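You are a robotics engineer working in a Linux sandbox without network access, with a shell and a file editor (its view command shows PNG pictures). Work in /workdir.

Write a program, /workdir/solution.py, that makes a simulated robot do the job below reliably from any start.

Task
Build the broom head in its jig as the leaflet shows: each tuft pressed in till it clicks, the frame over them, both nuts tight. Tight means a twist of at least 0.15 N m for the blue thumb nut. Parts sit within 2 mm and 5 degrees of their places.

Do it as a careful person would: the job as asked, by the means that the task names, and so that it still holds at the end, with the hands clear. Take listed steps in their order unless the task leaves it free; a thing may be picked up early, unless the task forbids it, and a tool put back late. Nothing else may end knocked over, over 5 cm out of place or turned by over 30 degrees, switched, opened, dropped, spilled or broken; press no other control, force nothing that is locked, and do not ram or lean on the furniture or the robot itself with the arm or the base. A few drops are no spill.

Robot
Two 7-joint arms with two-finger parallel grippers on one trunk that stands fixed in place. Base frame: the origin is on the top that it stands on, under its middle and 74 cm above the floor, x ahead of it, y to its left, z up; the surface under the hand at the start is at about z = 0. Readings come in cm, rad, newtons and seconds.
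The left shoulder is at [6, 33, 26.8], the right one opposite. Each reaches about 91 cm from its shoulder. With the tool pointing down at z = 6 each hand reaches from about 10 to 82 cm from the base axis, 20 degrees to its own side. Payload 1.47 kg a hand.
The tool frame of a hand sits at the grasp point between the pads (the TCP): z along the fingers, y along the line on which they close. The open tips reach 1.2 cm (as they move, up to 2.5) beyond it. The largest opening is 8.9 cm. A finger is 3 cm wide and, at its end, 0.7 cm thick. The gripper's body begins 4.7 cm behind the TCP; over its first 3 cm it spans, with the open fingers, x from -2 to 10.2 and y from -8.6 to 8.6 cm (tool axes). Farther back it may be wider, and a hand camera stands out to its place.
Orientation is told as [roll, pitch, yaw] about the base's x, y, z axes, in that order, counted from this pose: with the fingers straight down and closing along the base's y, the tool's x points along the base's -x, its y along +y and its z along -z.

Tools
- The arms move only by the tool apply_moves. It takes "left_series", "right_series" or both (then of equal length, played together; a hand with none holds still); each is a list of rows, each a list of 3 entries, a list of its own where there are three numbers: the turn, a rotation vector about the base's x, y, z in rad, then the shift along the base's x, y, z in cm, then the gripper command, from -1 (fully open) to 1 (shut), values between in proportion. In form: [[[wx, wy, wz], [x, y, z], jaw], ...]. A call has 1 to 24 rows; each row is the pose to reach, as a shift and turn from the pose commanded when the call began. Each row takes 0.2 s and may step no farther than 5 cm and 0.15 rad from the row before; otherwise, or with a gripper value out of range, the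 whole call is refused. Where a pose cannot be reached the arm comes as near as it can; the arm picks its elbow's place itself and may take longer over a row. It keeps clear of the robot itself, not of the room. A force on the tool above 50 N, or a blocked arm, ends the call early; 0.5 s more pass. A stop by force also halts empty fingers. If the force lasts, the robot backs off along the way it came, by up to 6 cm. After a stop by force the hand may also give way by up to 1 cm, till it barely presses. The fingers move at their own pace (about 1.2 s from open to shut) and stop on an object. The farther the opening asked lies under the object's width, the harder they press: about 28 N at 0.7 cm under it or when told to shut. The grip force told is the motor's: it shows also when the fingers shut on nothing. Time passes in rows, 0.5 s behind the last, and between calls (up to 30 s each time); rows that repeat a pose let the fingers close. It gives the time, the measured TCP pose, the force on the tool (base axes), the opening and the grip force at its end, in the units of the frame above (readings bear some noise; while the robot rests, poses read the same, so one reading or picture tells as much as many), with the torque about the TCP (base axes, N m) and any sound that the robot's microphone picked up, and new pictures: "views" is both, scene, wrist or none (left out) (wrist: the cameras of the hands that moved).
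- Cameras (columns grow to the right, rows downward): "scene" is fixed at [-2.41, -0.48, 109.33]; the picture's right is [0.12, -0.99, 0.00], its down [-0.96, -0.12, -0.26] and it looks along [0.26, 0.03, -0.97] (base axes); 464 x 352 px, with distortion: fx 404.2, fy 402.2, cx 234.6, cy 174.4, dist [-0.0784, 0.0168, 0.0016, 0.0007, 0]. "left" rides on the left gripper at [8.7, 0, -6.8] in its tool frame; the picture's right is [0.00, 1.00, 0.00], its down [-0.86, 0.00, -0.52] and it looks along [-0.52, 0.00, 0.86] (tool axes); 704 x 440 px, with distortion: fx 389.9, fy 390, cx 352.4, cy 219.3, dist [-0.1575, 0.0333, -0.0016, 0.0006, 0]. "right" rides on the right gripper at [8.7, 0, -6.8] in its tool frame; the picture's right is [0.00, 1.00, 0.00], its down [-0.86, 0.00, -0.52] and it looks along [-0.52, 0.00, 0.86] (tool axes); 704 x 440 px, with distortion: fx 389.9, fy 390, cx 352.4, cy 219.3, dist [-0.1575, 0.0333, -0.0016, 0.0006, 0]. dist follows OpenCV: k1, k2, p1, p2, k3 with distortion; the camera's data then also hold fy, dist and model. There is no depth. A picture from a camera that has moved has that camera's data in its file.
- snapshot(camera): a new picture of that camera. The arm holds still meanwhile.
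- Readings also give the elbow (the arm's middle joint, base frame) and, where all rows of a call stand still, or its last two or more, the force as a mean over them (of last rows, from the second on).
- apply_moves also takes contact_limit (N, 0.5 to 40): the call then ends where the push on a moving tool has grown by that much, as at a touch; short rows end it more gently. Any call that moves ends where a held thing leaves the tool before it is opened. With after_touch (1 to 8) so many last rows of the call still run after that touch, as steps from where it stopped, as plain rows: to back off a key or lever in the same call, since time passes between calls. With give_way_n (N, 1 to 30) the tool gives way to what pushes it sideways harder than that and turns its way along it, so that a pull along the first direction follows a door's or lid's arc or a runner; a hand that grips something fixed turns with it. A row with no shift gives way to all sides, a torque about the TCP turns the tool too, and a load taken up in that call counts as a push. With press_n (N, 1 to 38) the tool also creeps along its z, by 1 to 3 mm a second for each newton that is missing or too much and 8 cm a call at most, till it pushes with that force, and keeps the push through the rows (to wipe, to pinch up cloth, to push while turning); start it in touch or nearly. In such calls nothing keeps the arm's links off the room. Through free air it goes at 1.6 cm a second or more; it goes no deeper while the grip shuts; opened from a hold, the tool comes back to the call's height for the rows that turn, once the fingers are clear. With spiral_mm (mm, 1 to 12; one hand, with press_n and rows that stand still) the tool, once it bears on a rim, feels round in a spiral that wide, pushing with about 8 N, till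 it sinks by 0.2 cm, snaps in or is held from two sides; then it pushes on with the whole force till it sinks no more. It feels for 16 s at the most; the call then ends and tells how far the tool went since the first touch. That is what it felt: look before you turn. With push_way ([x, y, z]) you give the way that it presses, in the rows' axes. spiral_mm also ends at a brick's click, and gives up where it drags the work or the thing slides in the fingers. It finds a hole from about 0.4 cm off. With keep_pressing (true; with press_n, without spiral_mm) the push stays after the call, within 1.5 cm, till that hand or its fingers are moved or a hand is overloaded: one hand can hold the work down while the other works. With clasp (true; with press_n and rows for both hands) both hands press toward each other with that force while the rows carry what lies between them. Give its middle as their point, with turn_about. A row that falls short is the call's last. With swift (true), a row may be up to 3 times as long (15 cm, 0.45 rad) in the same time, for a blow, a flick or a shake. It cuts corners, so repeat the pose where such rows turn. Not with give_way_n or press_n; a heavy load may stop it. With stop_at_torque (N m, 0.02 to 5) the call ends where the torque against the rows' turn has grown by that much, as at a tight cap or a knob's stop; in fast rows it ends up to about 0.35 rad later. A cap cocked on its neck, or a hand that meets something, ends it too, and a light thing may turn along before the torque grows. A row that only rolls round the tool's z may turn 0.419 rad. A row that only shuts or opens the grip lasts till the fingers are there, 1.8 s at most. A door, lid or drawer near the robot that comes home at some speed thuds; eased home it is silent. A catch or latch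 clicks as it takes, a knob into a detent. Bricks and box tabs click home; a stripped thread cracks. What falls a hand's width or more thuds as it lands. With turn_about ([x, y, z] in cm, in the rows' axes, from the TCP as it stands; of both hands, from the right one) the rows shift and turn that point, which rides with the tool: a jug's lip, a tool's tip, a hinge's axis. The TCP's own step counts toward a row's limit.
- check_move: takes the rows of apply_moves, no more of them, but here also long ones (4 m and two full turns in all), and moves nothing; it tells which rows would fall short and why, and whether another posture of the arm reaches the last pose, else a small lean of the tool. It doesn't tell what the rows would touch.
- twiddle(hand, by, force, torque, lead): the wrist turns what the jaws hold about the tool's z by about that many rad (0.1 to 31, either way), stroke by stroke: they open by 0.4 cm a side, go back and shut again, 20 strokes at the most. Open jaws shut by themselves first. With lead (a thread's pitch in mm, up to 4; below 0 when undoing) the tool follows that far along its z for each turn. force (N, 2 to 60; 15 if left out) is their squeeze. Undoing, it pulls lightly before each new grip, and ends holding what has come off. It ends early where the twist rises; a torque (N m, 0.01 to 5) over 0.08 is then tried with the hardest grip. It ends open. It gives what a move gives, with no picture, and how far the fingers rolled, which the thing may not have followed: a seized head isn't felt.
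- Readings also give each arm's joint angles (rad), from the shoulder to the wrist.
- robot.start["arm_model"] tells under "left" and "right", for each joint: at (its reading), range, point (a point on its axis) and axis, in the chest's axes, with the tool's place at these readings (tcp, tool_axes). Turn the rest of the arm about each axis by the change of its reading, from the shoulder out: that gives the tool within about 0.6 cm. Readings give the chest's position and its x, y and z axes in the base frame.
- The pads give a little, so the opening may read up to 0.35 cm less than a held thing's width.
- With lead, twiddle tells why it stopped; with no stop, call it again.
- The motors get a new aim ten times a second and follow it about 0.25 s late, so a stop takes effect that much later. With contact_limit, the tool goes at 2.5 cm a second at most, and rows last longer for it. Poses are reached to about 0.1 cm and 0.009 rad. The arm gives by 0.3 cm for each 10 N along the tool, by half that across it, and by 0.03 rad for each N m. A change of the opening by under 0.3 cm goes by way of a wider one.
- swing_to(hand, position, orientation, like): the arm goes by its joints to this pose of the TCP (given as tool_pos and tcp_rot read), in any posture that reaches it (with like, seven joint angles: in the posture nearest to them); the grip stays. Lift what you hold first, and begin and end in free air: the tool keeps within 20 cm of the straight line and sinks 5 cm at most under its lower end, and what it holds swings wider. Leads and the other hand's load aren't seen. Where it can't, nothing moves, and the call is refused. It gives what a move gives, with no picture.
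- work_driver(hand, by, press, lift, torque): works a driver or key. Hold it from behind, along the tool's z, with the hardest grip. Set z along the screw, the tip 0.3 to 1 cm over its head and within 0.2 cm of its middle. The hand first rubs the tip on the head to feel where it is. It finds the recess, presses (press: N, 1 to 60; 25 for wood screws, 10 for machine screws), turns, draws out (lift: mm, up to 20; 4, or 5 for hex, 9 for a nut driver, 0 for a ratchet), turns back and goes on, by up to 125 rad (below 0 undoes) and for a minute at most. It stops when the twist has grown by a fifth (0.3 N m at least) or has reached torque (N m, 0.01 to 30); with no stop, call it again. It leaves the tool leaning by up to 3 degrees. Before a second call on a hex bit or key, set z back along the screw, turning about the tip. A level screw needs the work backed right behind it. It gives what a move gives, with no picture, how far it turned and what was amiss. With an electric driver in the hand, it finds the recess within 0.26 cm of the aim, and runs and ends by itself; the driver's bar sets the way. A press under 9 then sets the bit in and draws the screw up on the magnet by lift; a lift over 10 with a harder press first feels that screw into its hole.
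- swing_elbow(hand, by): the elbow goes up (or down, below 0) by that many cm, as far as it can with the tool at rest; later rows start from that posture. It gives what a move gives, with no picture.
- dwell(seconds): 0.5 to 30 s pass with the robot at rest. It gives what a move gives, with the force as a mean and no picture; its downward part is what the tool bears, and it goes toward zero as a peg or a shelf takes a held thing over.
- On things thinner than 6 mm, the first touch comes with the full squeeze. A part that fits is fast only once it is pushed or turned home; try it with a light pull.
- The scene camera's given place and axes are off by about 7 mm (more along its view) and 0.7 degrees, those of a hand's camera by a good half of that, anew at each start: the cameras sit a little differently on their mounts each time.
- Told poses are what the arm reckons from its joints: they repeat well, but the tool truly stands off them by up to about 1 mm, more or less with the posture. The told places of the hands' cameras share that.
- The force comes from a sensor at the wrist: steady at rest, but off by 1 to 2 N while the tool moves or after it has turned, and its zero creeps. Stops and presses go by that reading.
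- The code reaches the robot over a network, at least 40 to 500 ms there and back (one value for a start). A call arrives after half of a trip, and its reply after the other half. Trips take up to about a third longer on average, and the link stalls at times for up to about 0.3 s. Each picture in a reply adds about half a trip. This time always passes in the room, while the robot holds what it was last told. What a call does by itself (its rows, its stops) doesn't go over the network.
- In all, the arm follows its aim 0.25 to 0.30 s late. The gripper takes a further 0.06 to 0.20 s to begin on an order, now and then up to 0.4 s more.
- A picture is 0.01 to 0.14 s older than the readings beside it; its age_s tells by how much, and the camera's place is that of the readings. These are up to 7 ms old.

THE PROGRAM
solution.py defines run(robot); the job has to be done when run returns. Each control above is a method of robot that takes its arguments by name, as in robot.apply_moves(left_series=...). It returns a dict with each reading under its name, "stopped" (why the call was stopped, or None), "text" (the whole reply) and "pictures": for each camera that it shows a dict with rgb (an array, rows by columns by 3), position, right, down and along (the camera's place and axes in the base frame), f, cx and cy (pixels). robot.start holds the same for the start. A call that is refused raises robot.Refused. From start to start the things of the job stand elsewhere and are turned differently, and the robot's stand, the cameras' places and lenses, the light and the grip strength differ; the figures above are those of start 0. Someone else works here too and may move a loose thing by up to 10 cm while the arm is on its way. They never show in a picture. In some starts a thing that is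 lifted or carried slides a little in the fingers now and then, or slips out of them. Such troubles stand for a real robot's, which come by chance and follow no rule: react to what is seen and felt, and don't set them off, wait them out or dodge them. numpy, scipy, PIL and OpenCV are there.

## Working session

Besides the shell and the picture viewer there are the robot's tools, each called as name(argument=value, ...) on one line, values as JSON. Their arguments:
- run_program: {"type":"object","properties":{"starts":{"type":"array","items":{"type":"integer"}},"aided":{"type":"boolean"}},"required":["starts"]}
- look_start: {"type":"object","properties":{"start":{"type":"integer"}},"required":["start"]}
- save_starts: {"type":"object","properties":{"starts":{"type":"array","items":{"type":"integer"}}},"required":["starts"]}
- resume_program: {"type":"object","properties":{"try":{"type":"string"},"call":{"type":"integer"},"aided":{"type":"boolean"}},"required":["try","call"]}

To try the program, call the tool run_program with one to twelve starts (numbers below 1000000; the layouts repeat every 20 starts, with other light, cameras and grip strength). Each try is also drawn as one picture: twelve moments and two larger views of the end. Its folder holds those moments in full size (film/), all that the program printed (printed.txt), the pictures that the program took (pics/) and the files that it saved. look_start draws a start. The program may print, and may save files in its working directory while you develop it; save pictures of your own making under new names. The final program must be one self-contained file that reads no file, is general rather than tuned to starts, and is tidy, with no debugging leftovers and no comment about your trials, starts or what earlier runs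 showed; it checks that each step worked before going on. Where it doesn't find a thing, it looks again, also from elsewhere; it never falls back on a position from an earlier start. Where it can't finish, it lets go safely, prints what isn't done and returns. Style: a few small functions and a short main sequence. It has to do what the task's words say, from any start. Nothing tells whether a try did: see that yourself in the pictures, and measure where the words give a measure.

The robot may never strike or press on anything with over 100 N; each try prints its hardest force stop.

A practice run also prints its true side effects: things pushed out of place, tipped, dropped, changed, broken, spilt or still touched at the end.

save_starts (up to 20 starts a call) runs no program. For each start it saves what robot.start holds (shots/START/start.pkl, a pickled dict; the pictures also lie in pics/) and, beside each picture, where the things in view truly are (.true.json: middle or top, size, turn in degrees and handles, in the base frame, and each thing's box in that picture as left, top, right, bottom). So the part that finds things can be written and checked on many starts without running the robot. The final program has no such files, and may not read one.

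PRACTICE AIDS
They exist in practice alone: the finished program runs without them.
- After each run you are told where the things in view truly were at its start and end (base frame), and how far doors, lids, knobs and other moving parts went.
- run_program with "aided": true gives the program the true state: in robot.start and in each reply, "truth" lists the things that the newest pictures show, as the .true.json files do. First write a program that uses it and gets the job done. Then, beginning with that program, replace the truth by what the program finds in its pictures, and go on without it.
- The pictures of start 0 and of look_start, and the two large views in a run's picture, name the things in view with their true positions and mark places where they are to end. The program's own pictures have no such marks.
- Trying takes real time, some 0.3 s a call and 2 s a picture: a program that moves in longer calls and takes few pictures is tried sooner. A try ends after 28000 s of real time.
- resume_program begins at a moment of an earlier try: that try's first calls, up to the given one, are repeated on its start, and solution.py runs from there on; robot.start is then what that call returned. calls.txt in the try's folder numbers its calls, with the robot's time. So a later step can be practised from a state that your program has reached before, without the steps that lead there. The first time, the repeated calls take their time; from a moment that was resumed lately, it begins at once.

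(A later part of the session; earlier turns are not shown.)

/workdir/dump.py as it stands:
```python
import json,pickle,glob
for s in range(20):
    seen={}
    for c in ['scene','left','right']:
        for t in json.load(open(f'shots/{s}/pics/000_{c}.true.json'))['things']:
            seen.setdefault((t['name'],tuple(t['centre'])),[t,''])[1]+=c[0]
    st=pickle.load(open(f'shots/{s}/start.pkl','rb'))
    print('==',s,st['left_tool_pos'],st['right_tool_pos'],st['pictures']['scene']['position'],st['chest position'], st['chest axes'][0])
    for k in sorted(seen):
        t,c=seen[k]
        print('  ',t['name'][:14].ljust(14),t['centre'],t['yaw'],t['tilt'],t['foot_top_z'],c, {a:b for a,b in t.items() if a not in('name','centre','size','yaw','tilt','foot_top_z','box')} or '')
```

```bash
cd /workdir && ls -la . src dev runs && cat src/p1_geometry.py src/p3_arm.py
```

```text
.:
total 64
drwxr-xr-x  9 agent agent 4096 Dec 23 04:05 .
drwxr-xr-x 22 root  root  4096 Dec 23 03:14 ..
drwxr-xr-x  2 agent agent 4096 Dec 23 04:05 dev
-rw-r--r--  1 agent agent  686 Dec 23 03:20 dump.py
-rw-r--r--  1 agent agent  525 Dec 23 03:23 m.py
-rw-r--r--  1 agent agent  752 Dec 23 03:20 mont.py
drwxr-xr-x  2 agent agent 4096 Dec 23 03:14 pics
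drwxr-xr-x 24 agent agent 4096 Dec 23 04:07 runs
drwxr-xr-x 22 agent agent 4096 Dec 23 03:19 shots
-rw-r--r--  1 agent agent 7873 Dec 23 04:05 solution.py
drwxr-xr-x  2 agent agent 4096 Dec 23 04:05 src
drwxr-xr-x  3 agent agent 4096 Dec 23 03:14 start0
-rw-r--r--  1 agent agent  378 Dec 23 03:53 t1.py
drwxr-xr-x  2 agent agent 4096 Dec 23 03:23 v

dev:
total 40
drwxr-xr-x 2 agent agent 4096 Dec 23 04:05 .
drwxr-xr-x 9 agent agent 4096 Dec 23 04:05 ..
-rw-r--r-- 1 agent agent 3662 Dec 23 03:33 base.py
-rw-r--r-- 1 agent agent 1919 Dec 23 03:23 cam.py
-rw-r--r-- 1 agent agent 1130 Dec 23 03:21 e1.py
-rw-r--r-- 1 agent agent  957 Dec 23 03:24 e2.py
-rw-r--r-- 1 agent agent 1272 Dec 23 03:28 e3.py
-rw-r--r-- 1 agent agent 1772 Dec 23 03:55 e4.py
-rw-r--r-- 1 agent agent  678 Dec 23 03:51 e5.py
-rw-r--r-- 1 agent agent 1306 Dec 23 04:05 e6.py

runs:
total 96
drwxr-xr-x 24 agent agent 4096 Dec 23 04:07 .
drwxr-xr-x  9 agent agent 4096 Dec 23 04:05 ..
drwxr-xr-x  3 agent agent 4096 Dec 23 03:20 002_start1
drwxr-xr-x  4 agent agent 4096 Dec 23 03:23 003_start0
drwxr-xr-x  4 agent agent 4096 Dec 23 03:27 004_start0
drwxr-xr-x  4 agent agent 4096 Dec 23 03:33 005_start1
drwxr-xr-x  4 agent agent 4096 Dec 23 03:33 005_start16
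drwxr-xr-x  4 agent agent 4096 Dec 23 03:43 006_start16
drwxr-xr-x  4 agent agent 4096 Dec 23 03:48 007_start16
drwxr-xr-x  4 agent agent 4096 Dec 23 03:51 008_start1
drwxr-xr-x  4 agent agent 4096 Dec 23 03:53 009_start1
drwxr-xr-x  4 agent agent 4096 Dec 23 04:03 010_start16
drwxr-xr-x  4 agent agent 4096 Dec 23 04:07 011_start20
drwxr-xr-x  4 agent agent 4096 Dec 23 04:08 011_start23
drwxr-xr-x  4 agent agent 4096 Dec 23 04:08 011_start24
drwxr-xr-x  4 agent agent 4096 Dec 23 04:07 011_start25
drwxr-xr-x  4 agent agent 4096 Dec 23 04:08 011_start26
drwxr-xr-x  4 agent agent 4096 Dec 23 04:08 011_start29
drwxr-xr-x  4 agent agent 4096 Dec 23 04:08 011_start30
drwxr-xr-x  4 agent agent 4096 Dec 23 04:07 011_start31
drwxr-xr-x  4 agent agent 4096 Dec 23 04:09 011_start32
drwxr-xr-x  4 agent agent 4096 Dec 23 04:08 011_start33
drwxr-xr-x  4 agent agent 4096 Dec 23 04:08 011_start34
drwxr-xr-x  4 agent agent 4096 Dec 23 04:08 011_start37

src:
total 20
drwxr-xr-x 2 agent agent 4096 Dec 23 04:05 .
drwxr-xr-x 9 agent agent 4096 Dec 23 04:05 ..
-rw-r--r-- 1 agent agent 1918 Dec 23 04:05 p1_geometry.py
-rw-r--r-- 1 agent agent 4649 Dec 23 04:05 p3_arm.py
"""Builds the broom head in its jig: eight tufts, the clamp frame and two thumb nuts.

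Lengths are in cm, angles in rad. A pose is a 4 x 4 matrix, in the base frame unless told otherwise.
"""
from dataclasses import dataclass
from itertools import product

import cv2
import numpy as np
from scipy import ndimage
from scipy.spatial.transform import Rotation

UP = np.array([0.0, 0.0, 1.0])
FINGERS_DOWN = np.diag([-1.0, 1.0, -1.0, 1.0])
FULL_OPENING = 8.9
TRAVEL_Z = 26.0     # a carried tuft clears the seated ones, and the wrist stays under the shelf


class Trouble(Exception):
    """A step did not work."""


# ---------------------------------------------------------------- geometry

def shift(x=0.0, y=0.0, z=0.0):
    pose = np.eye(4)
    pose[:3, 3] = x, y, z
    return pose


def turn(x=0.0, y=0.0, z=0.0):
    pose = np.eye(4)
    pose[:3, :3] = cv2.Rodrigues(np.array([x, y, z], float))[0]
    return pose


def inverse(pose):
    return np.linalg.inv(pose)


def moved(pose, points):
    return np.asarray(points) @ pose[:3, :3].T + pose[:3, 3]


def nudge(step):
    """The pose made of a shift and a rotation vector."""
    return shift(*step[:3]) @ turn(*step[3:])


def offset(start, end):
    """The shift and the rotation vector from one pose to another, in base axes."""
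    return end[:3, 3] - start[:3, 3], Rotation.from_matrix(end[:3, :3] @ start[:3, :3].T).as_rotvec()


def near(one, other, distance, angle):
    gap, twist = offset(one, other)
    return np.linalg.norm(gap) <= distance and np.linalg.norm(twist) <= angle


def lean(axis):
    """The rotation vector that tips the vertical onto this axis."""
    cross = np.cross(UP, axis)
    sine = np.linalg.norm(cross)
    return cross / max(sine, 1e-9) * np.arctan2(sine, axis[2])


def heading(pose):
    return np.arctan2(-pose[0, 1], pose[1, 1])


def tool_at(x, y, z, yaw):
    return shift(x, y, z) @ turn(z=yaw) @ FINGERS_DOWN


# ---------------------------------------------------------------- arms

class Arm:
    """One arm with its gripper and hand camera."""

    def __init__(self, robot, name):
        self.robot, self.name = robot, name
        self.side = 1 if name == "left" else -1
        self.shoulder = np.array(robot.start["arm_model"][name]["point"][0][:2])
        self.opening = FULL_OPENING
        self.mount_error = np.eye(4)
        self.read(robot.start)
        self.aim = self.pose

    def read(self, reply):
        roll, pitch, yaw = reply[self.name + "_tcp_rot"]
        self.pose = (shift(*reply[self.name + "_tool_pos"])
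                     @ turn(z=yaw) @ turn(y=pitch) @ turn(x=roll) @ FINGERS_DOWN)
        self.force = np.array(reply[self.name + "_force"])
        self.twist = reply[self.name + "_ft_torque"][2]
        self.width = reply[self.name + "_grip_width"]
        self.joints = reply[self.name + "_joint angles"]
        self.heard = reply.get("heard") or ""
        self.stopped = reply["stopped"] or ""

    def series(self, poses):
        jaw = 1 - 2 * self.opening / FULL_OPENING
        steps = [offset(self.aim, pose) for pose in poses]
        return {self.name + "_series": [[twist.tolist(), gap.tolist(), jaw] for gap, twist in steps]}

    def play(self, poses, **options):
        """Runs through the poses, one a row. False if the robot stopped early."""
        for first in range(0, len(poses), 24):
            batch = poses[first:first + 24]
            self.read(self.robot.apply_moves(views="none", **self.series(batch), **options))
            self.aim = batch[-1] if near(self.pose, batch[-1], 0.2, 0.02) else self.pose
            if self.stopped:
                return False
        return True

    def bearing(self, place):
        return np.arctan2(place[1] - self.shoulder[1], place[0] - self.shoulder[0])

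    def coordinates(self, pose):
        """Place, lean and wrist roll of a pose; the roll runs from 0 to a full turn between its stops."""
        tip = lean(-pose[:3, 2])
        roll = self.side * (heading(turn(*-tip) @ pose) - self.bearing(pose[:3, 3]))
        return np.array([*pose[:3, 3], *tip[:2], roll % (2 * np.pi)])

    def pose_at(self, q, keep_off):
        out = q[:2] - self.shoulder
        place = self.shoulder + out * max(1, keep_off / np.linalg.norm(out))
        return shift(*place, q[2]) @ turn(*q[3:5]) @ tool_at(0, 0, 0, self.bearing(place) + self.side * q[5])

    def leg(self, start, end):
        """Rows between two sets of coordinates, going round the arm's own foot."""
        keep_off = min(22, *(np.linalg.norm(q[:2] - self.shoulder) for q in (start, end)))
        for count in range(2, 200):
            poses = [self.pose_at(q, keep_off) for q in np.linspace(start, end, count)]
            if all(near(a, b, 4.6, 0.125) for a, b in zip(poses, poses[1:])):
                return poses[1:]
        raise Trouble("no way leads there")

    def route(self, *goals):
        """Rows that visit the goals, each by way of the travel height."""
        here = self.coordinates(self.aim)
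        here[5] += 2 * np.pi * round((self.joints[6] + np.pi - here[5]) / (2 * np.pi))
        poses = []
        for there in map(self.coordinates, goals):
            over_here, over_there = here.copy(), there.copy()
            over_here[2], over_there[2] = max(here[2], TRAVEL_Z), max(there[2], TRAVEL_Z)
            poses += self.leg(here, over_here) + self.leg(over_here, over_there)
            poses += poses[-1:] + self.leg(over_there, there)
            here = there
        return poses

    def reaches(self, *goals):
        poses = self.route(*goals)
        picked = [poses[round(i)] for i in np.linspace(0, len(poses) - 1, min(24, len(poses)))]
        return self.robot.check_move(**self.series(picked))

    def travel(self, goal):
        if not self.play(self.route(goal)) or not near(self.pose, goal, 0.8, 0.05):
            raise Trouble(f"the {self.name} hand did not get there. {self.stopped}")

    def slide(self, goal, step=4.0, **options):
        """Goes straight to the goal. False if the robot stopped early."""
        gap, twist = offset(self.aim, goal)
        count = int(max(np.linalg.norm(gap) / step, np.linalg.norm(twist) / 0.12)) + 1
        return self.play([shift(*self.aim[:3, 3] + gap * f) @ turn(*twist * f) @ shift(*-self.aim[:3, 3]) @ self.aim
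                          for f in np.arange(1, count + 1) / count], **options)

    def grip(self, opening):
        self.opening = opening
        self.play([self.aim])

    def look(self):
        return View(self, self.robot.snapshot(camera=self.name)["pictures"][self.name])
```

```bash
cd /workdir && cat solution.py | tail -80 && cat dev/cam.py && cat m.py
```

```text
        tip = lean(-pose[:3, 2])
        roll = self.side * (heading(turn(*-tip) @ pose) - self.bearing(pose[:3, 3]))
        return np.array([*pose[:3, 3], *tip[:2], roll % (2 * np.pi)])

    def pose_at(self, q, keep_off):
        out = q[:2] - self.shoulder
        place = self.shoulder + out * max(1, keep_off / np.linalg.norm(out))
        return shift(*place, q[2]) @ turn(*q[3:5]) @ tool_at(0, 0, 0, self.bearing(place) + self.side * q[5])

    def leg(self, start, end):
        """Rows between two sets of coordinates, going round the arm's own foot."""
        keep_off = min(22, *(np.linalg.norm(q[:2] - self.shoulder) for q in (start, end)))
        for count in range(2, 200):
            poses = [self.pose_at(q, keep_off) for q in np.linspace(start, end, count)]
            if all(near(a, b, 4.6, 0.125) for a, b in zip(poses, poses[1:])):
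                return poses[1:]
        raise Trouble("no way leads there")

    def route(self, *goals):
        """Rows that visit the goals, each by way of the travel height."""
        here = self.coordinates(self.aim)
        here[5] += 2 * np.pi * round((self.joints[6] + np.pi - here[5]) / (2 * np.pi))
        poses = []
        for there in map(self.coordinates, goals):
            over_here, over_there = here.copy(), there.copy()
            over_here[2], over_there[2] = max(here[2], TRAVEL_Z), max(there[2], TRAVEL_Z)
            poses += self.leg(here, over_here) + self.leg(over_here, over_there)
            poses += poses[-1:] + self.leg(over_there, there)
            here = there
        return poses

    def reaches(self, *goals):
        poses = self.route(*goals)
        picked = [poses[round(i)] for i in np.linspace(0, len(poses) - 1, min(24, len(poses)))]
        return self.robot.check_move(**self.series(picked))

    def travel(self, goal):
        if not self.play(self.route(goal)) or not near(self.pose, goal, 0.8, 0.05):
            raise Trouble(f"the {self.name} hand did not get there. {self.stopped}")

    def slide(self, goal, step=4.0, **options):
        """Goes straight to the goal. False if the robot stopped early."""
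        gap, twist = offset(self.aim, goal)
        count = int(max(np.linalg.norm(gap) / step, np.linalg.norm(twist) / 0.12)) + 1
        return self.play([shift(*self.aim[:3, 3] + gap * f) @ turn(*twist * f) @ shift(*-self.aim[:3, 3]) @ self.aim
                          for f in np.arange(1, count + 1) / count], **options)

    def grip(self, opening):
        self.opening = opening
        self.play([self.aim])

    def look(self):
        return View(self, self.robot.snapshot(camera=self.name)["pictures"][self.name])


import pickle,time
SURVEY=[(-14,0,28,0),(-4,-6,24,90),(5,0,28,180),(-4,10,28,270),(6,40,30,250),(8,30,30,180),(-4,26,30,90),(-14,30,30,60)]
def run(robot):
    T0=time.time()
    arms=[Arm(robot,n) for n in('left','right')]
    B=[t for t in robot.start['truth'] if 'block' in t['name']][0]['centre']
    out=[]
    def park(a): a.travel(tool_at(24,55 if a.side>0 else max(-52,B[1]-56),30,a.side*2.2))
    for a in arms:
        print(a.joints, np.round(a.coordinates(a.pose),2))
        a.slide(shift(z=30-a.pose[2,3])@a.pose)
    park(arms[1])
    for a in arms:
        for x,y,z,yaw in SURVEY:
            g=tool_at(B[0]+x,B[1]+a.side*y,z,np.radians(yaw)*a.side)
            try: a.travel(g)
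            except Trouble as e: print(e,offset(a.pose,g))
            r=robot.snapshot(camera=a.name)
            out.append(dict(arm=a.name,pose=a.pose,width=a.width,pic=r['pictures'][a.name],truth=r['truth'],joints=a.joints))
        park(a)
    pickle.dump(out,open('views.pkl','wb'))
    with open('reach.txt','w') as f:
      for g in (tool_at(17.5,-30.3,8,-1.5),tool_at(20,-33,8,-1.5),tool_at(23,-33,3,-3),tool_at(10,0,8,-1.5),tool_at(8.6,-18.6,8,-1.5),tool_at(17,36,8,-1.5),tool_at(50,40,8,-1.5)):
        t=time.time(); print(g[:3,3],arms[1].reaches(g),time.time()-t,file=f)
    print(time.time()-T0)
import numpy as np, cv2, pickle, json
from scipy.spatial.transform import Rotation as Rot
class Cam:
    def __init__(s,p):
        s.rgb=p['rgb']; s.c=np.array(p['position'],float)
        s.R=Rot.from_matrix(np.array([p['right'],p['down'],p['along']],float).T).as_matrix()
        s.K=np.array([[p['f'],0,p['cx']],[0,p['fy'],p['cy']],[0,0,1.]]); s.d=np.array(p['dist'],float)
    def proj(s,P):
        Q=(np.array(P,float)-s.c)@s.R
        x,y=Q[...,0]/Q[...,2],Q[...,1]/Q[...,2]; r=x*x+y*y; k1,k2,p1,p2,k3=s.d
        g=1+k1*r+k2*r*r+k3*r**3
        return np.stack([s.K[0,0]*(x*g+2*p1*x*y+p2*(r+2*x*x))+s.K[0,2],s.K[1,1]*(y*g+p1*(r+2*y*y)+2*p2*x*y)+s.K[1,2]],-1)
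    def ray(s,uv):
        n=cv2.undistortPointsIter(np.array(uv,float).reshape(-1,1,2),s.K,s.d,None,None,(3,50,1e-9)).reshape(-1,2)
        return np.c_[n,np.ones(len(n))]@s.R.T
    def plane(s,uv,z):
        r=s.ray(uv); return s.c+r*((z-s.c[2])/r[:,2])[:,None]
    def warp(s,o,a,b,wa,wb,res):
        u=np.arange(-wa,wa+1e-9,res); v=np.arange(-wb,wb+1e-9,res)
        P=np.array(o)+u[None,:,None]*np.array(a)+v[:,None,None]*np.array(b)
        m=s.proj(P).astype(np.float32)
        return cv2.remap(s.rgb,m[...,0],m[...,1],cv2.INTER_CUBIC)
def truth(s):
    seen={}
    for c in ['scene','left','right']:
        for t in json.load(open(f'/workdir/shots/{s}/pics/000_{c}.true.json'))['things']:
            seen[(t['name'],tuple(t['centre']))]=t
    return list(seen.values())
def grid(im,wa,wb,res,step=1):
    im=im[:,:,::-1].copy(); o=im.copy()
    for u in np.arange(-np.floor(wa),wa,step):
        x=int(round((u+wa)/res)); cv2.line(o,(x,0),(x,im.shape[0]),(255,255,0),1); cv2.putText(im,'%g'%u,(x+2,10),0,.35,(0,255,0))
    for v in np.arange(-np.floor(wb),wb,step):
        y=int(round((v+wb)/res)); cv2.line(o,(0,y),(im.shape[1],y),(255,255,0),1); cv2.putText(im,'%g'%v,(0,y-2),0,.35,(0,255,0))
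    return cv2.addWeighted(im,.75,o,.25,0)
import sys,cv2,numpy as np
# usage: m.py out cols scale files...
out,cols,sc=sys.argv[1],int(sys.argv[2]),float(sys.argv[3])
ims=[cv2.imread(f) for f in sys.argv[4:]]
h,w=ims[0].shape[:2]
ims=[cv2.resize(i,(int(w*sc),int(h*sc)),interpolation=cv2.INTER_AREA if sc<1 else cv2.INTER_CUBIC) for i in ims]
for i,f in zip(ims,sys.argv[4:]): cv2.putText(i,f.split('/')[-1][:-4],(4,16),0,.5,(0,255,0),1)
while len(ims)%cols: ims.append(ims[0]*0)
cv2.imwrite(out,np.vstack([np.hstack(ims[i:i+cols]) for i in range(0,len(ims),cols)]))
```

```bash
cd /workdir && ls runs/011_start24 runs/011_start24/film && tail -5 runs/011_start24/calls.txt | cut -c1-600 && cat runs/011_start24/printed.txt | cut -c1-1200; python3 - <<'E'
import pickle,numpy as np
s=pickle.load(open('shots/0/start.pkl','rb'))
import pprint
pprint.pprint(s['arm_model'],width=200)
print(s.keys())
E
```

```text
runs/011_start24:
calls.txt
film
film.png
pics
printed.txt
solution.py

runs/011_start24/film:
00_0s.png
01_7s.png
02_15s.png
03_23s.png
04_29s.png
05_35s.png
06_44s.png
07_50s.png
08_58s.png
09_64s.png
10_71s.png
11_75s.png
35 68.5 s apply_moves
36 68.6 s snapshot
37 70.8 s apply_moves
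38 70.9 s snapshot
39 75.3 s apply_moves
[1.264, -0.613, -0.77, 2.269, -0.424, 1.36, -2.456] [40.3  22.8  27.98  0.   -0.    0.29]
[0.972, -0.333, -0.298, 1.995, -0.098, 1.468, -2.443] [ 37.55 -11.17  35.53  -0.    -0.     0.61]
Traceback (most recent call last):
  File "solution.py", line 194, in run
    park(a)
    ~~~~^^^
  File "solution.py", line 182, in park
    def park(a): a.travel(tool_at(24,55 if a.side>0 else max(-52,B[1]-56),30,a.side*2.2))
                 ~~~~~~~~^^^^^^^^^^^^^^^^^^^^^^^^^^^^^^^^^^^^^^^^^^^^^^^^^^^^^^^^^^^^^^^^
  File "solution.py", line 158, in travel
    raise Trouble(f"the {self.name} hand did not get there. {self.stopped}")
<run_path>.Trouble: the right hand did not get there. stopped in row 8 (right hand): the arm was blocked; the commanded pose is now the measured one
{'left': {'at': [1.45491, -0.65153, -0.84753, 2.14536, -0.47525, 1.47428, -2.36981],
          'axis': [[0.0, 0.0, -1.0], [0.9933, 0.1157, 0.0], [0.0701, -0.6023, -0.7952], [0.5885, 0.6686, -0.4545], [-0.7143, 0.6934, 0.0953], [0.6966, 0.7174, 0.0011], [-0.0016, 0.0, 1.0]],
          'point': [[6.0, 33.0, 0.0], [6.0, 33.0, 0.0], [3.94, 50.65, 23.3], [8.17, 48.36, 25.41], [35.57, 26.69, 29.01], [35.57, 26.69, 29.01], [41.04, 21.4, 19.32]],
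          'range': [[-3.05433, 3.05433], [-2.02458, 2.05949], [-3.05433, 3.05433], [-0.05236, 3.15905], [-3.05433, 3.05433], [-1.65806, 3.10669], [-3.05433, 3.05433]],
          'slides': [False, False, False, False, False, False, False],
          'tcp': [41.07, 21.4, 4.34],
          'tool_axes': [[-1.0, -0.001, -0.0016], [-0.001, 1.0, 0.0], [0.0016, 0.0, -1.0]]},
 'right': {'at': [0.97215, -0.3166, -0.29653, 1.8579, -0.09146, 1.58546, -2.45376],
           'axis': [[0.0, 0.0, 1.0], [-0.8261, 0.5635, 0.0], [-0.1754, -0.2572, 0.9503], [-0.6336, 0.7683, 0.0909], [0.7723, 0.635, 0.0165], [-0.6351, 0.7724, -0.0004], [0.0016, 0.0008, -1.0]],
           'point': [[6.0, -33.0, 0.0], [6.0, -33.0, 0.0], [0.86, -40.53, 27.85], [4.82, -37.46, 29.41], [31.62, -16.33, 37.69], [31.62, -16.33, 37.69], [37.5, -11.5, 28.0]],
           'range': [[-3.05433, 3.05433], [-2.02458, 2.05949], [-3.05433, 3.05433], [-0.05236, 3.15905], [-3.05433, 3.05433], [-1.65806, 3.10669], [-3.05433, 3.05433]],
           'slides': [False, False, False, False, False, False, False],
           'tcp': [37.53, -11.49, 13.02],
           'tool_axes': [[-1.0, -0.0002, -0.0016], [-0.0002, 1.0, 0.0008], [0.0016, 0.0008, -1.0]]}}
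dict_keys(['stopped', 'text', 'time', 'left_tool_pos', 'left_tcp_rot', 'left_force', 'left_ft_torque', 'left_grip_width', 'left_finger_force', 'left_joint angles', 'left_elbow', 'right_tool_pos', 'right_tcp_rot', 'right_force', 'right_ft_torque', 'right_grip_width', 'right_finger_force', 'right_joint angles', 'right_elbow', 'chest position', 'chest axes', 'pictures', 'arm_model'])
```

View /workdir/runs/011_start24/film.png

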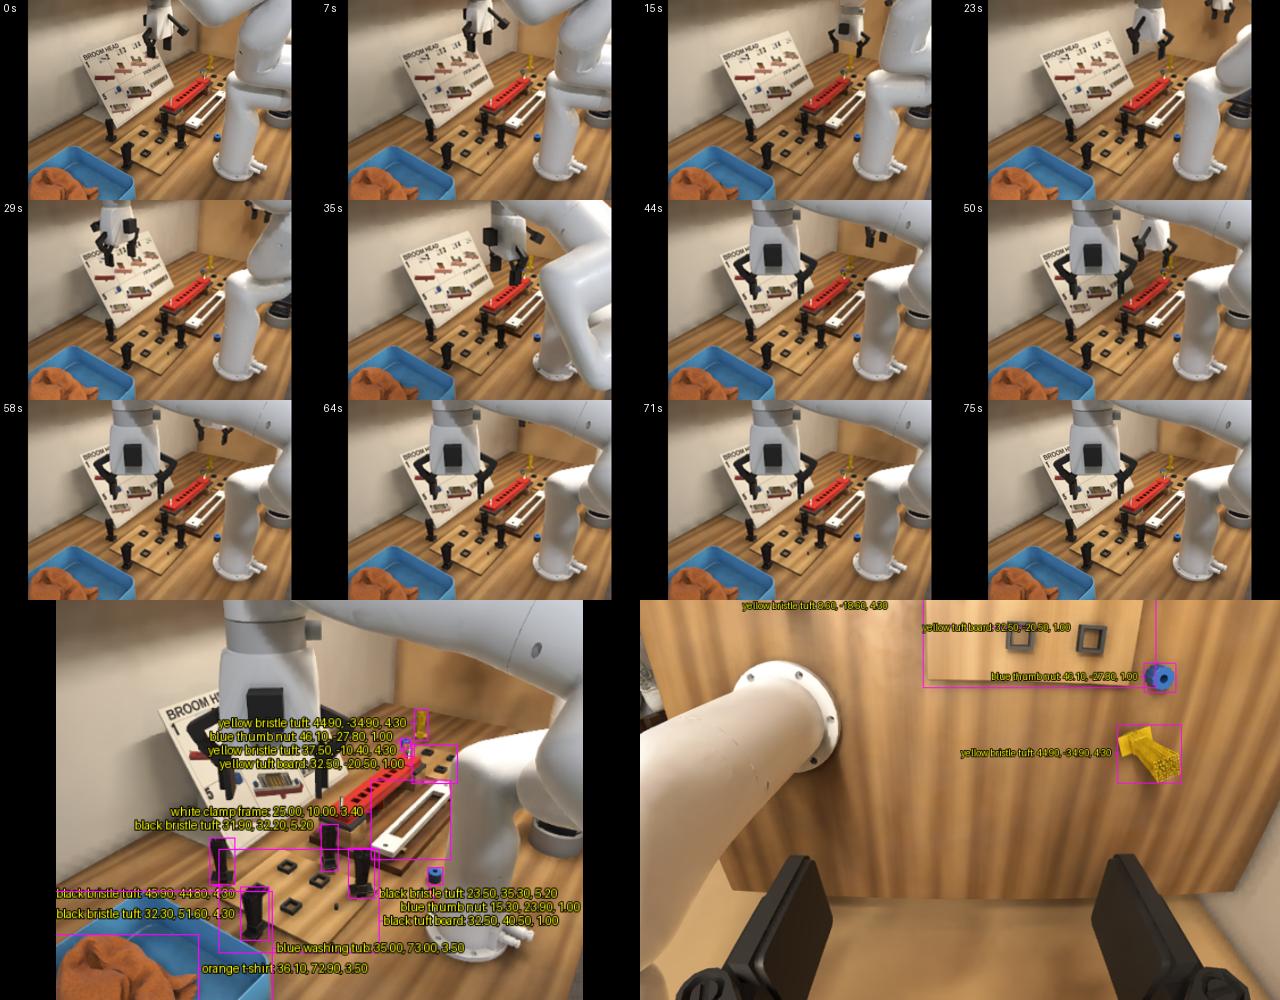

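```bash
cd /workdir && python3 - <<'E'
import pickle,numpy as np
np.set_printoptions(suppress=True,precision=2,linewidth=200)
for s in (20,23):
  V=pickle.load(open(f'runs/011_start{s}/views.pkl','rb'))
  for v in V: print(s,v['arm'],v['pose'][:3,3],np.array(v['joints']))
E
```

```text
20 left [25.5   4.92 28.03] [ 1.38 -0.5  -0.34  2.33 -0.17  1.29 -2.02]
20 left [35.55 -1.05 24.04] [ 1.11 -0.07 -0.25  2.08 -0.02  1.13 -0.7 ]
20 left [44.51  4.96 28.  ] [ 0.92 -0.01 -0.29  1.9   0.    1.25  0.63]
20 left [35.5  14.94 27.99] [ 0.81 -0.46 -0.21  2.32 -0.1   1.28  2.22]
20 left [45.49 45.01 29.95] [ 0.72 -0.37 -0.87  2.06 -0.29  1.34  1.18]
20 left [47.47 34.95 29.95] [ 1.06 -0.41 -0.94  2.05 -0.34  1.35  0.25]
20 left [35.51 31.01 29.96] [ 1.23 -1.   -0.73  2.34 -0.6   1.64 -0.84]
20 left [25.52 35.02 29.96] [ 1.17 -1.4  -0.54  2.51 -0.57  1.94 -1.25]
20 right [25.45  5.   27.95] [ 0.98 -0.17  0.11  2.07  0.02  1.24 -2.06]
20 right [35.45 11.   23.98] [ 0.9   0.19  0.09  1.77 -0.02  1.18 -0.57]
20 right [44.55  4.96 28.  ] [ 0.85  0.22 -0.08  1.62  0.02  1.3   0.77]
20 right [35.5  -5.01 28.02] [ 0.9  -0.24 -0.13  2.14 -0.03  1.24  2.36]
20 right [ 45.48 -35.02  29.93] [ 0.7  -0.37 -0.64  2.12 -0.22  1.32  1.37]
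20 right [ 47.49 -25.01  29.97] [ 0.99 -0.26 -0.71  2.03 -0.17  1.31  0.34]
20 right [ 35.44 -21.02  30.  ] [ 1.26 -0.73 -0.64  2.32 -0.41  1.46 -0.76]
20 right [ 25.51 -25.03  29.99] [ 1.28 -1.16 -0.48  2.52 -0.44  1.71 -1.08]
23 left [25.5  -4.97 27.95] [ 1.05 -0.17  0.04  2.08  0.01  1.23 -2.05]
23 left [ 35.53 -11.05  23.98] [ 0.96  0.19  0.02  1.77  0.    1.18 -0.59]
23 left [44.54 -4.92 27.99] [ 0.98  0.22 -0.23  1.62  0.06  1.3   0.74]
23 left [35.48  5.04 27.98] [ 0.94 -0.25 -0.17  2.15 -0.05  1.24  2.37]
23 left [45.46 35.08 29.99] [ 0.78 -0.39 -0.7   2.12 -0.26  1.33  1.4 ]
23 left [47.48 24.96 30.01] [ 1.13 -0.3  -0.82  2.03 -0.23  1.32  0.39]
23 left [35.52 21.04 30.01] [ 1.4  -0.8  -0.71  2.31 -0.49  1.51 -0.68]
23 left [25.52 25.06 29.98] [ 1.37 -1.2  -0.51  2.52 -0.48  1.75 -1.02]
23 right [25.5  -4.99 27.98] [ 1.12 -0.47 -0.13  2.33 -0.06  1.28 -2.12]
23 right [35.51  0.98 24.03] [ 0.87 -0.07 -0.01  2.08  0.    1.13 -0.71]
23 right [44.52 -4.97 28.01] [ 0.69 -0.01 -0.07  1.9   0.    1.25  0.62]
23 right [ 35.48 -15.    27.97] [ 0.57 -0.45 -0.02  2.32 -0.01  1.27  2.12]
23 right [ 45.53 -45.03  30.05] [ 0.43 -0.28 -0.64  2.06 -0.17  1.31  1.08]
23 right [ 47.49 -34.98  30.05] [ 0.7  -0.28 -0.66  2.05 -0.18  1.32  0.1 ]
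23 right [ 35.47 -31.    29.99] [ 0.93 -0.82 -0.59  2.37 -0.43  1.5  -1.04]
23 right [ 25.48 -35.06  29.96] [ 0.91 -1.26 -0.49  2.54 -0.48  1.8  -1.46]
```

```bash
cd /workdir
python3 - <<'E'
import pickle,numpy as np,cv2
for s in (20,23,25,26,29,30,32,33):
  V=pickle.load(open(f'runs/011_start{s}/views.pkl','rb'))
  ims=[cv2.resize(v['pic']['rgb'][::-1,::-1,::-1],None,fx=.6,fy=.6,interpolation=cv2.INTER_AREA) for v in V]
  cv2.imwrite(f'v/sv{s}.png',np.vstack([np.hstack(ims[i:i+4]) for i in range(0,16,4)]))
E
python3 dump.py | cut -c1-260 | head -70
```

```text
== 0 [41.07, 21.41, 31.15] [37.53, -11.46, 39.82] [ -2.41  -0.48 109.33] [-0.02, 0.0, 26.8] [1.0, 0.0004, 0.0]
   black bristle  [33.7, 48.2, 4.3] 87.0 0 [0.0, 8.6] slr 
   black bristle  [35.4, 35.3, 5.2] 90.0 0 [0.9, 9.5] slr 
   black bristle  [47.2, 26.4, 5.2] -54.0 0 [0.9, 9.5] slr 
   black bristle  [48.4, 31.8, 5.2] 124.0 0 [0.9, 9.5] slr 
   black tuft boa [38.8, 34.3, 1.0] -91.0 0 [0.0, 1.9] slr 
   blue thumb nut [43.6, 22.9, 1.2] -178.0 90 [0.0, 2.4] slr 
   blue thumb nut [50.7, -17.7, 1.0] -61.0 0 [0.0, 2.0] slr 
   broom head lea [62.3, 12.6, 13.3] -90.0 0 [0.0, 26.5] slr 
   broom jig      [35.5, 5.0, 3.4] -90.0 0 [0.0, 6.8] slr 
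   red broom bloc [39.5, 5.0, 6.7] -90.0 0 [2.2, 11.1] slr 
   white clamp fr [30.0, 5.0, 3.4] -90.0 0 [2.8, 4.0] slr 
   yellow bristle [19.1, -28.9, 4.3] 97.0 0 [0.0, 8.6] slr 
   yellow bristle [23.3, -22.0, 4.3] -117.0 0 [0.0, 8.6] slr 
   yellow bristle [33.7, -38.0, 4.3] -116.0 0 [0.0, 8.6] slr 
   yellow bristle [52.8, -24.7, 4.3] 98.0 0 [0.0, 8.6] slr 
   yellow tuft bo [37.5, -25.5, 1.0] -90.0 0 [0.0, 1.9] slr 
== 1 [36.12, 15.11, 39.64] [35.96, -15.44, 37.52] [-25.05 -40.29  86.33] [-0.02, -0.01, 26.8] [1.0, 0.0, 0.0]
   black bristle  [21.7, 24.8, 4.3] 124.0 0 [0.0, 8.6] slr 
   black bristle  [21.7, 40.7, 4.3] -100.0 0 [0.0, 8.6] slr 
   black bristle  [33.8, 37.9, 5.2] 23.0 0 [0.9, 9.5] slr 
   black bristle  [43.5, 48.2, 4.3] 126.0 0 [0.0, 8.6] slr 
   black tuft boa [37.5, 35.5, 1.0] -90.0 0 [0.0, 1.9] slr 
   blue thumb nut [21.7, -1.4, 1.0] -158.0 0 [0.0, 2.0] slr 
   blue thumb nut [43.3, 28.1, 1.9] 134.0 0 [0.9, 2.9] slr 
   broom head lea [62.6, 10.3, 13.3] -96.0 0 [0.0, 26.5] slr 
   broom jig      [35.5, 5.0, 3.4] -90.0 0 [0.0, 6.8] slr 
   red broom bloc [39.5, 5.0, 6.7] -90.0 0 [2.2, 11.1] slr 
   white clamp fr [30.0, 5.0, 3.4] -90.0 0 [2.8, 4.0] slr 
   yellow bristle [29.1, -39.1, 4.3] -105.0 0 [0.0, 8.6] slr 
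   yellow bristle [43.9, -26.5, 5.2] -81.0 0 [0.9, 9.5] slr 
   yellow bristle [52.2, -18.9, 4.3] -137.0 0 [0.0, 8.6] slr 
   yellow bristle [52.7, -27.8, 4.3] 55.0 0 [0.0, 8.6] slr 
   yellow tuft bo [37.5, -25.5, 1.0] -90.0 0 [0.0, 1.9] slr 
== 2 [31.6, 5.16, 39.66] [43.32, -39.24, 31.54] [-9.13 -1.08 78.34] [0.0, 0.01, 26.78] [1.0, 0.0, 0.0]
   black bristle  [22.7, 17.5, 4.3] 72.0 0 [0.0, 8.6] slr 
   black bristle  [33.5, 31.0, 5.2] -96.0 0 [0.9, 9.5] slr 
   black bristle  [38.9, 17.7, 5.2] -86.0 0 [0.9, 9.5] slr 
   black bristle  [51.7, 34.4, 4.3] 140.0 0 [0.0, 8.6] slr 
   black tuft boa [37.5, 25.5, 1.0] -90.0 0 [0.0, 1.9] slr 
   blue thumb nut [21.6, 25.1, 1.0] -76.0 0 [0.0, 2.0] slr 
   blue thumb nut [47.8, -39.0, 1.9] -90.0 0 [0.9, 2.9] slr 
   broom head lea [61.5, -10.8, 13.3] -88.0 0 [0.0, 26.5] slr 
   broom jig      [35.5, -5.0, 3.4] -90.0 0 [0.0, 6.8] slr 
   red broom bloc [39.5, -5.0, 6.7] -90.0 0 [2.2, 11.1] slr 
   white clamp fr [30.0, -5.0, 3.4] -90.0 0 [2.8, 4.0] slr 
   yellow bristle [23.1, -32.2, 4.3] 58.0 0 [0.0, 8.6] slr 
   yellow bristle [28.5, -41.7, 5.2] -90.0 0 [0.9, 9.5] slr 
   yellow bristle [33.4, -32.1, 5.2] 2.0 0 [0.9, 9.5] slr 
   yellow bristle [46.5, -33.9, 5.2] -108.0 0 [0.9, 9.5] slr 
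   yellow tuft bo [37.5, -35.5, 1.0] -90.0 0 [0.0, 1.9] slr 
== 3 [36.79, 13.43, 40.38] [34.68, -18.35, 39.52] [-11.29  37.49  96.76] [-0.0, 0.01, 26.79] [1.0, 0.0, 0.0]
   black bristle  [22.3, 31.0, 4.3] 17.0 0 [0.0, 8.6] slr 
   black bristle  [34.7, 39.5, 4.3] -177.0 0 [0.0, 8.6] slr 
   black bristle  [42.3, 36.3, 4.3] 147.0 0 [0.0, 8.6] slr 
   black bristle  [50.6, 7.6, 4.3] -149.0 0 [0.0, 8.6] slr 
   black tuft boa [37.7, 23.5, 1.0] -90.0 0 [0.0, 1.9] slr 
   blue thumb nut [20.9, -7.6, 1.0] -94.0 0 [0.0, 2.0] slr 
   blue thumb nut [29.8, 27.1, 1.9] 75.0 0 [0.9, 2.9] slr 
   broom head lea [64.0, -5.0, 13.3] -90.0 0 [0.0, 26.5] slr 
   broom jig      [35.5, -5.0, 3.4] -90.0 0 [0.0, 6.8] slr 
   red broom bloc [39.5, -5.0, 6.7] -90.0 0 [2.2, 11.1] slr 
   white clamp fr [30.0, -5.0, 3.4] -90.0 0 [2.8, 4.0] slr 
   yellow bristle [50.2, -48.8, 4.3] 0.0 0 [0.0, 8.6] slr 
   yellow bristle [50.9, -27.1, 4.3] 9.0 0 [0.0, 8.6] slr 
   yellow bristle [51.3, -9.0, 4.3] -176.0 0 [0.0, 8.6] slr 
   yellow bristle [52.9, -33.1, 1.2] 44.0 90 [0.0, 2.4] slr 
   yellow tuft bo [37.5, -35.5, 1.0] -90.0 0 [0.0, 1.9] slr 
== 4 [39.73, 23.61, 27.89] [37.82, -10.16, 31.88] [-9.37  0.69 78.08] [0.03, 0.01, 26.79] [1.0, 0.0004, 0.0]
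   black bristle  [23.5, 35.3, 5.2] -47.0 0 [0.9, 9.5] slr 
```

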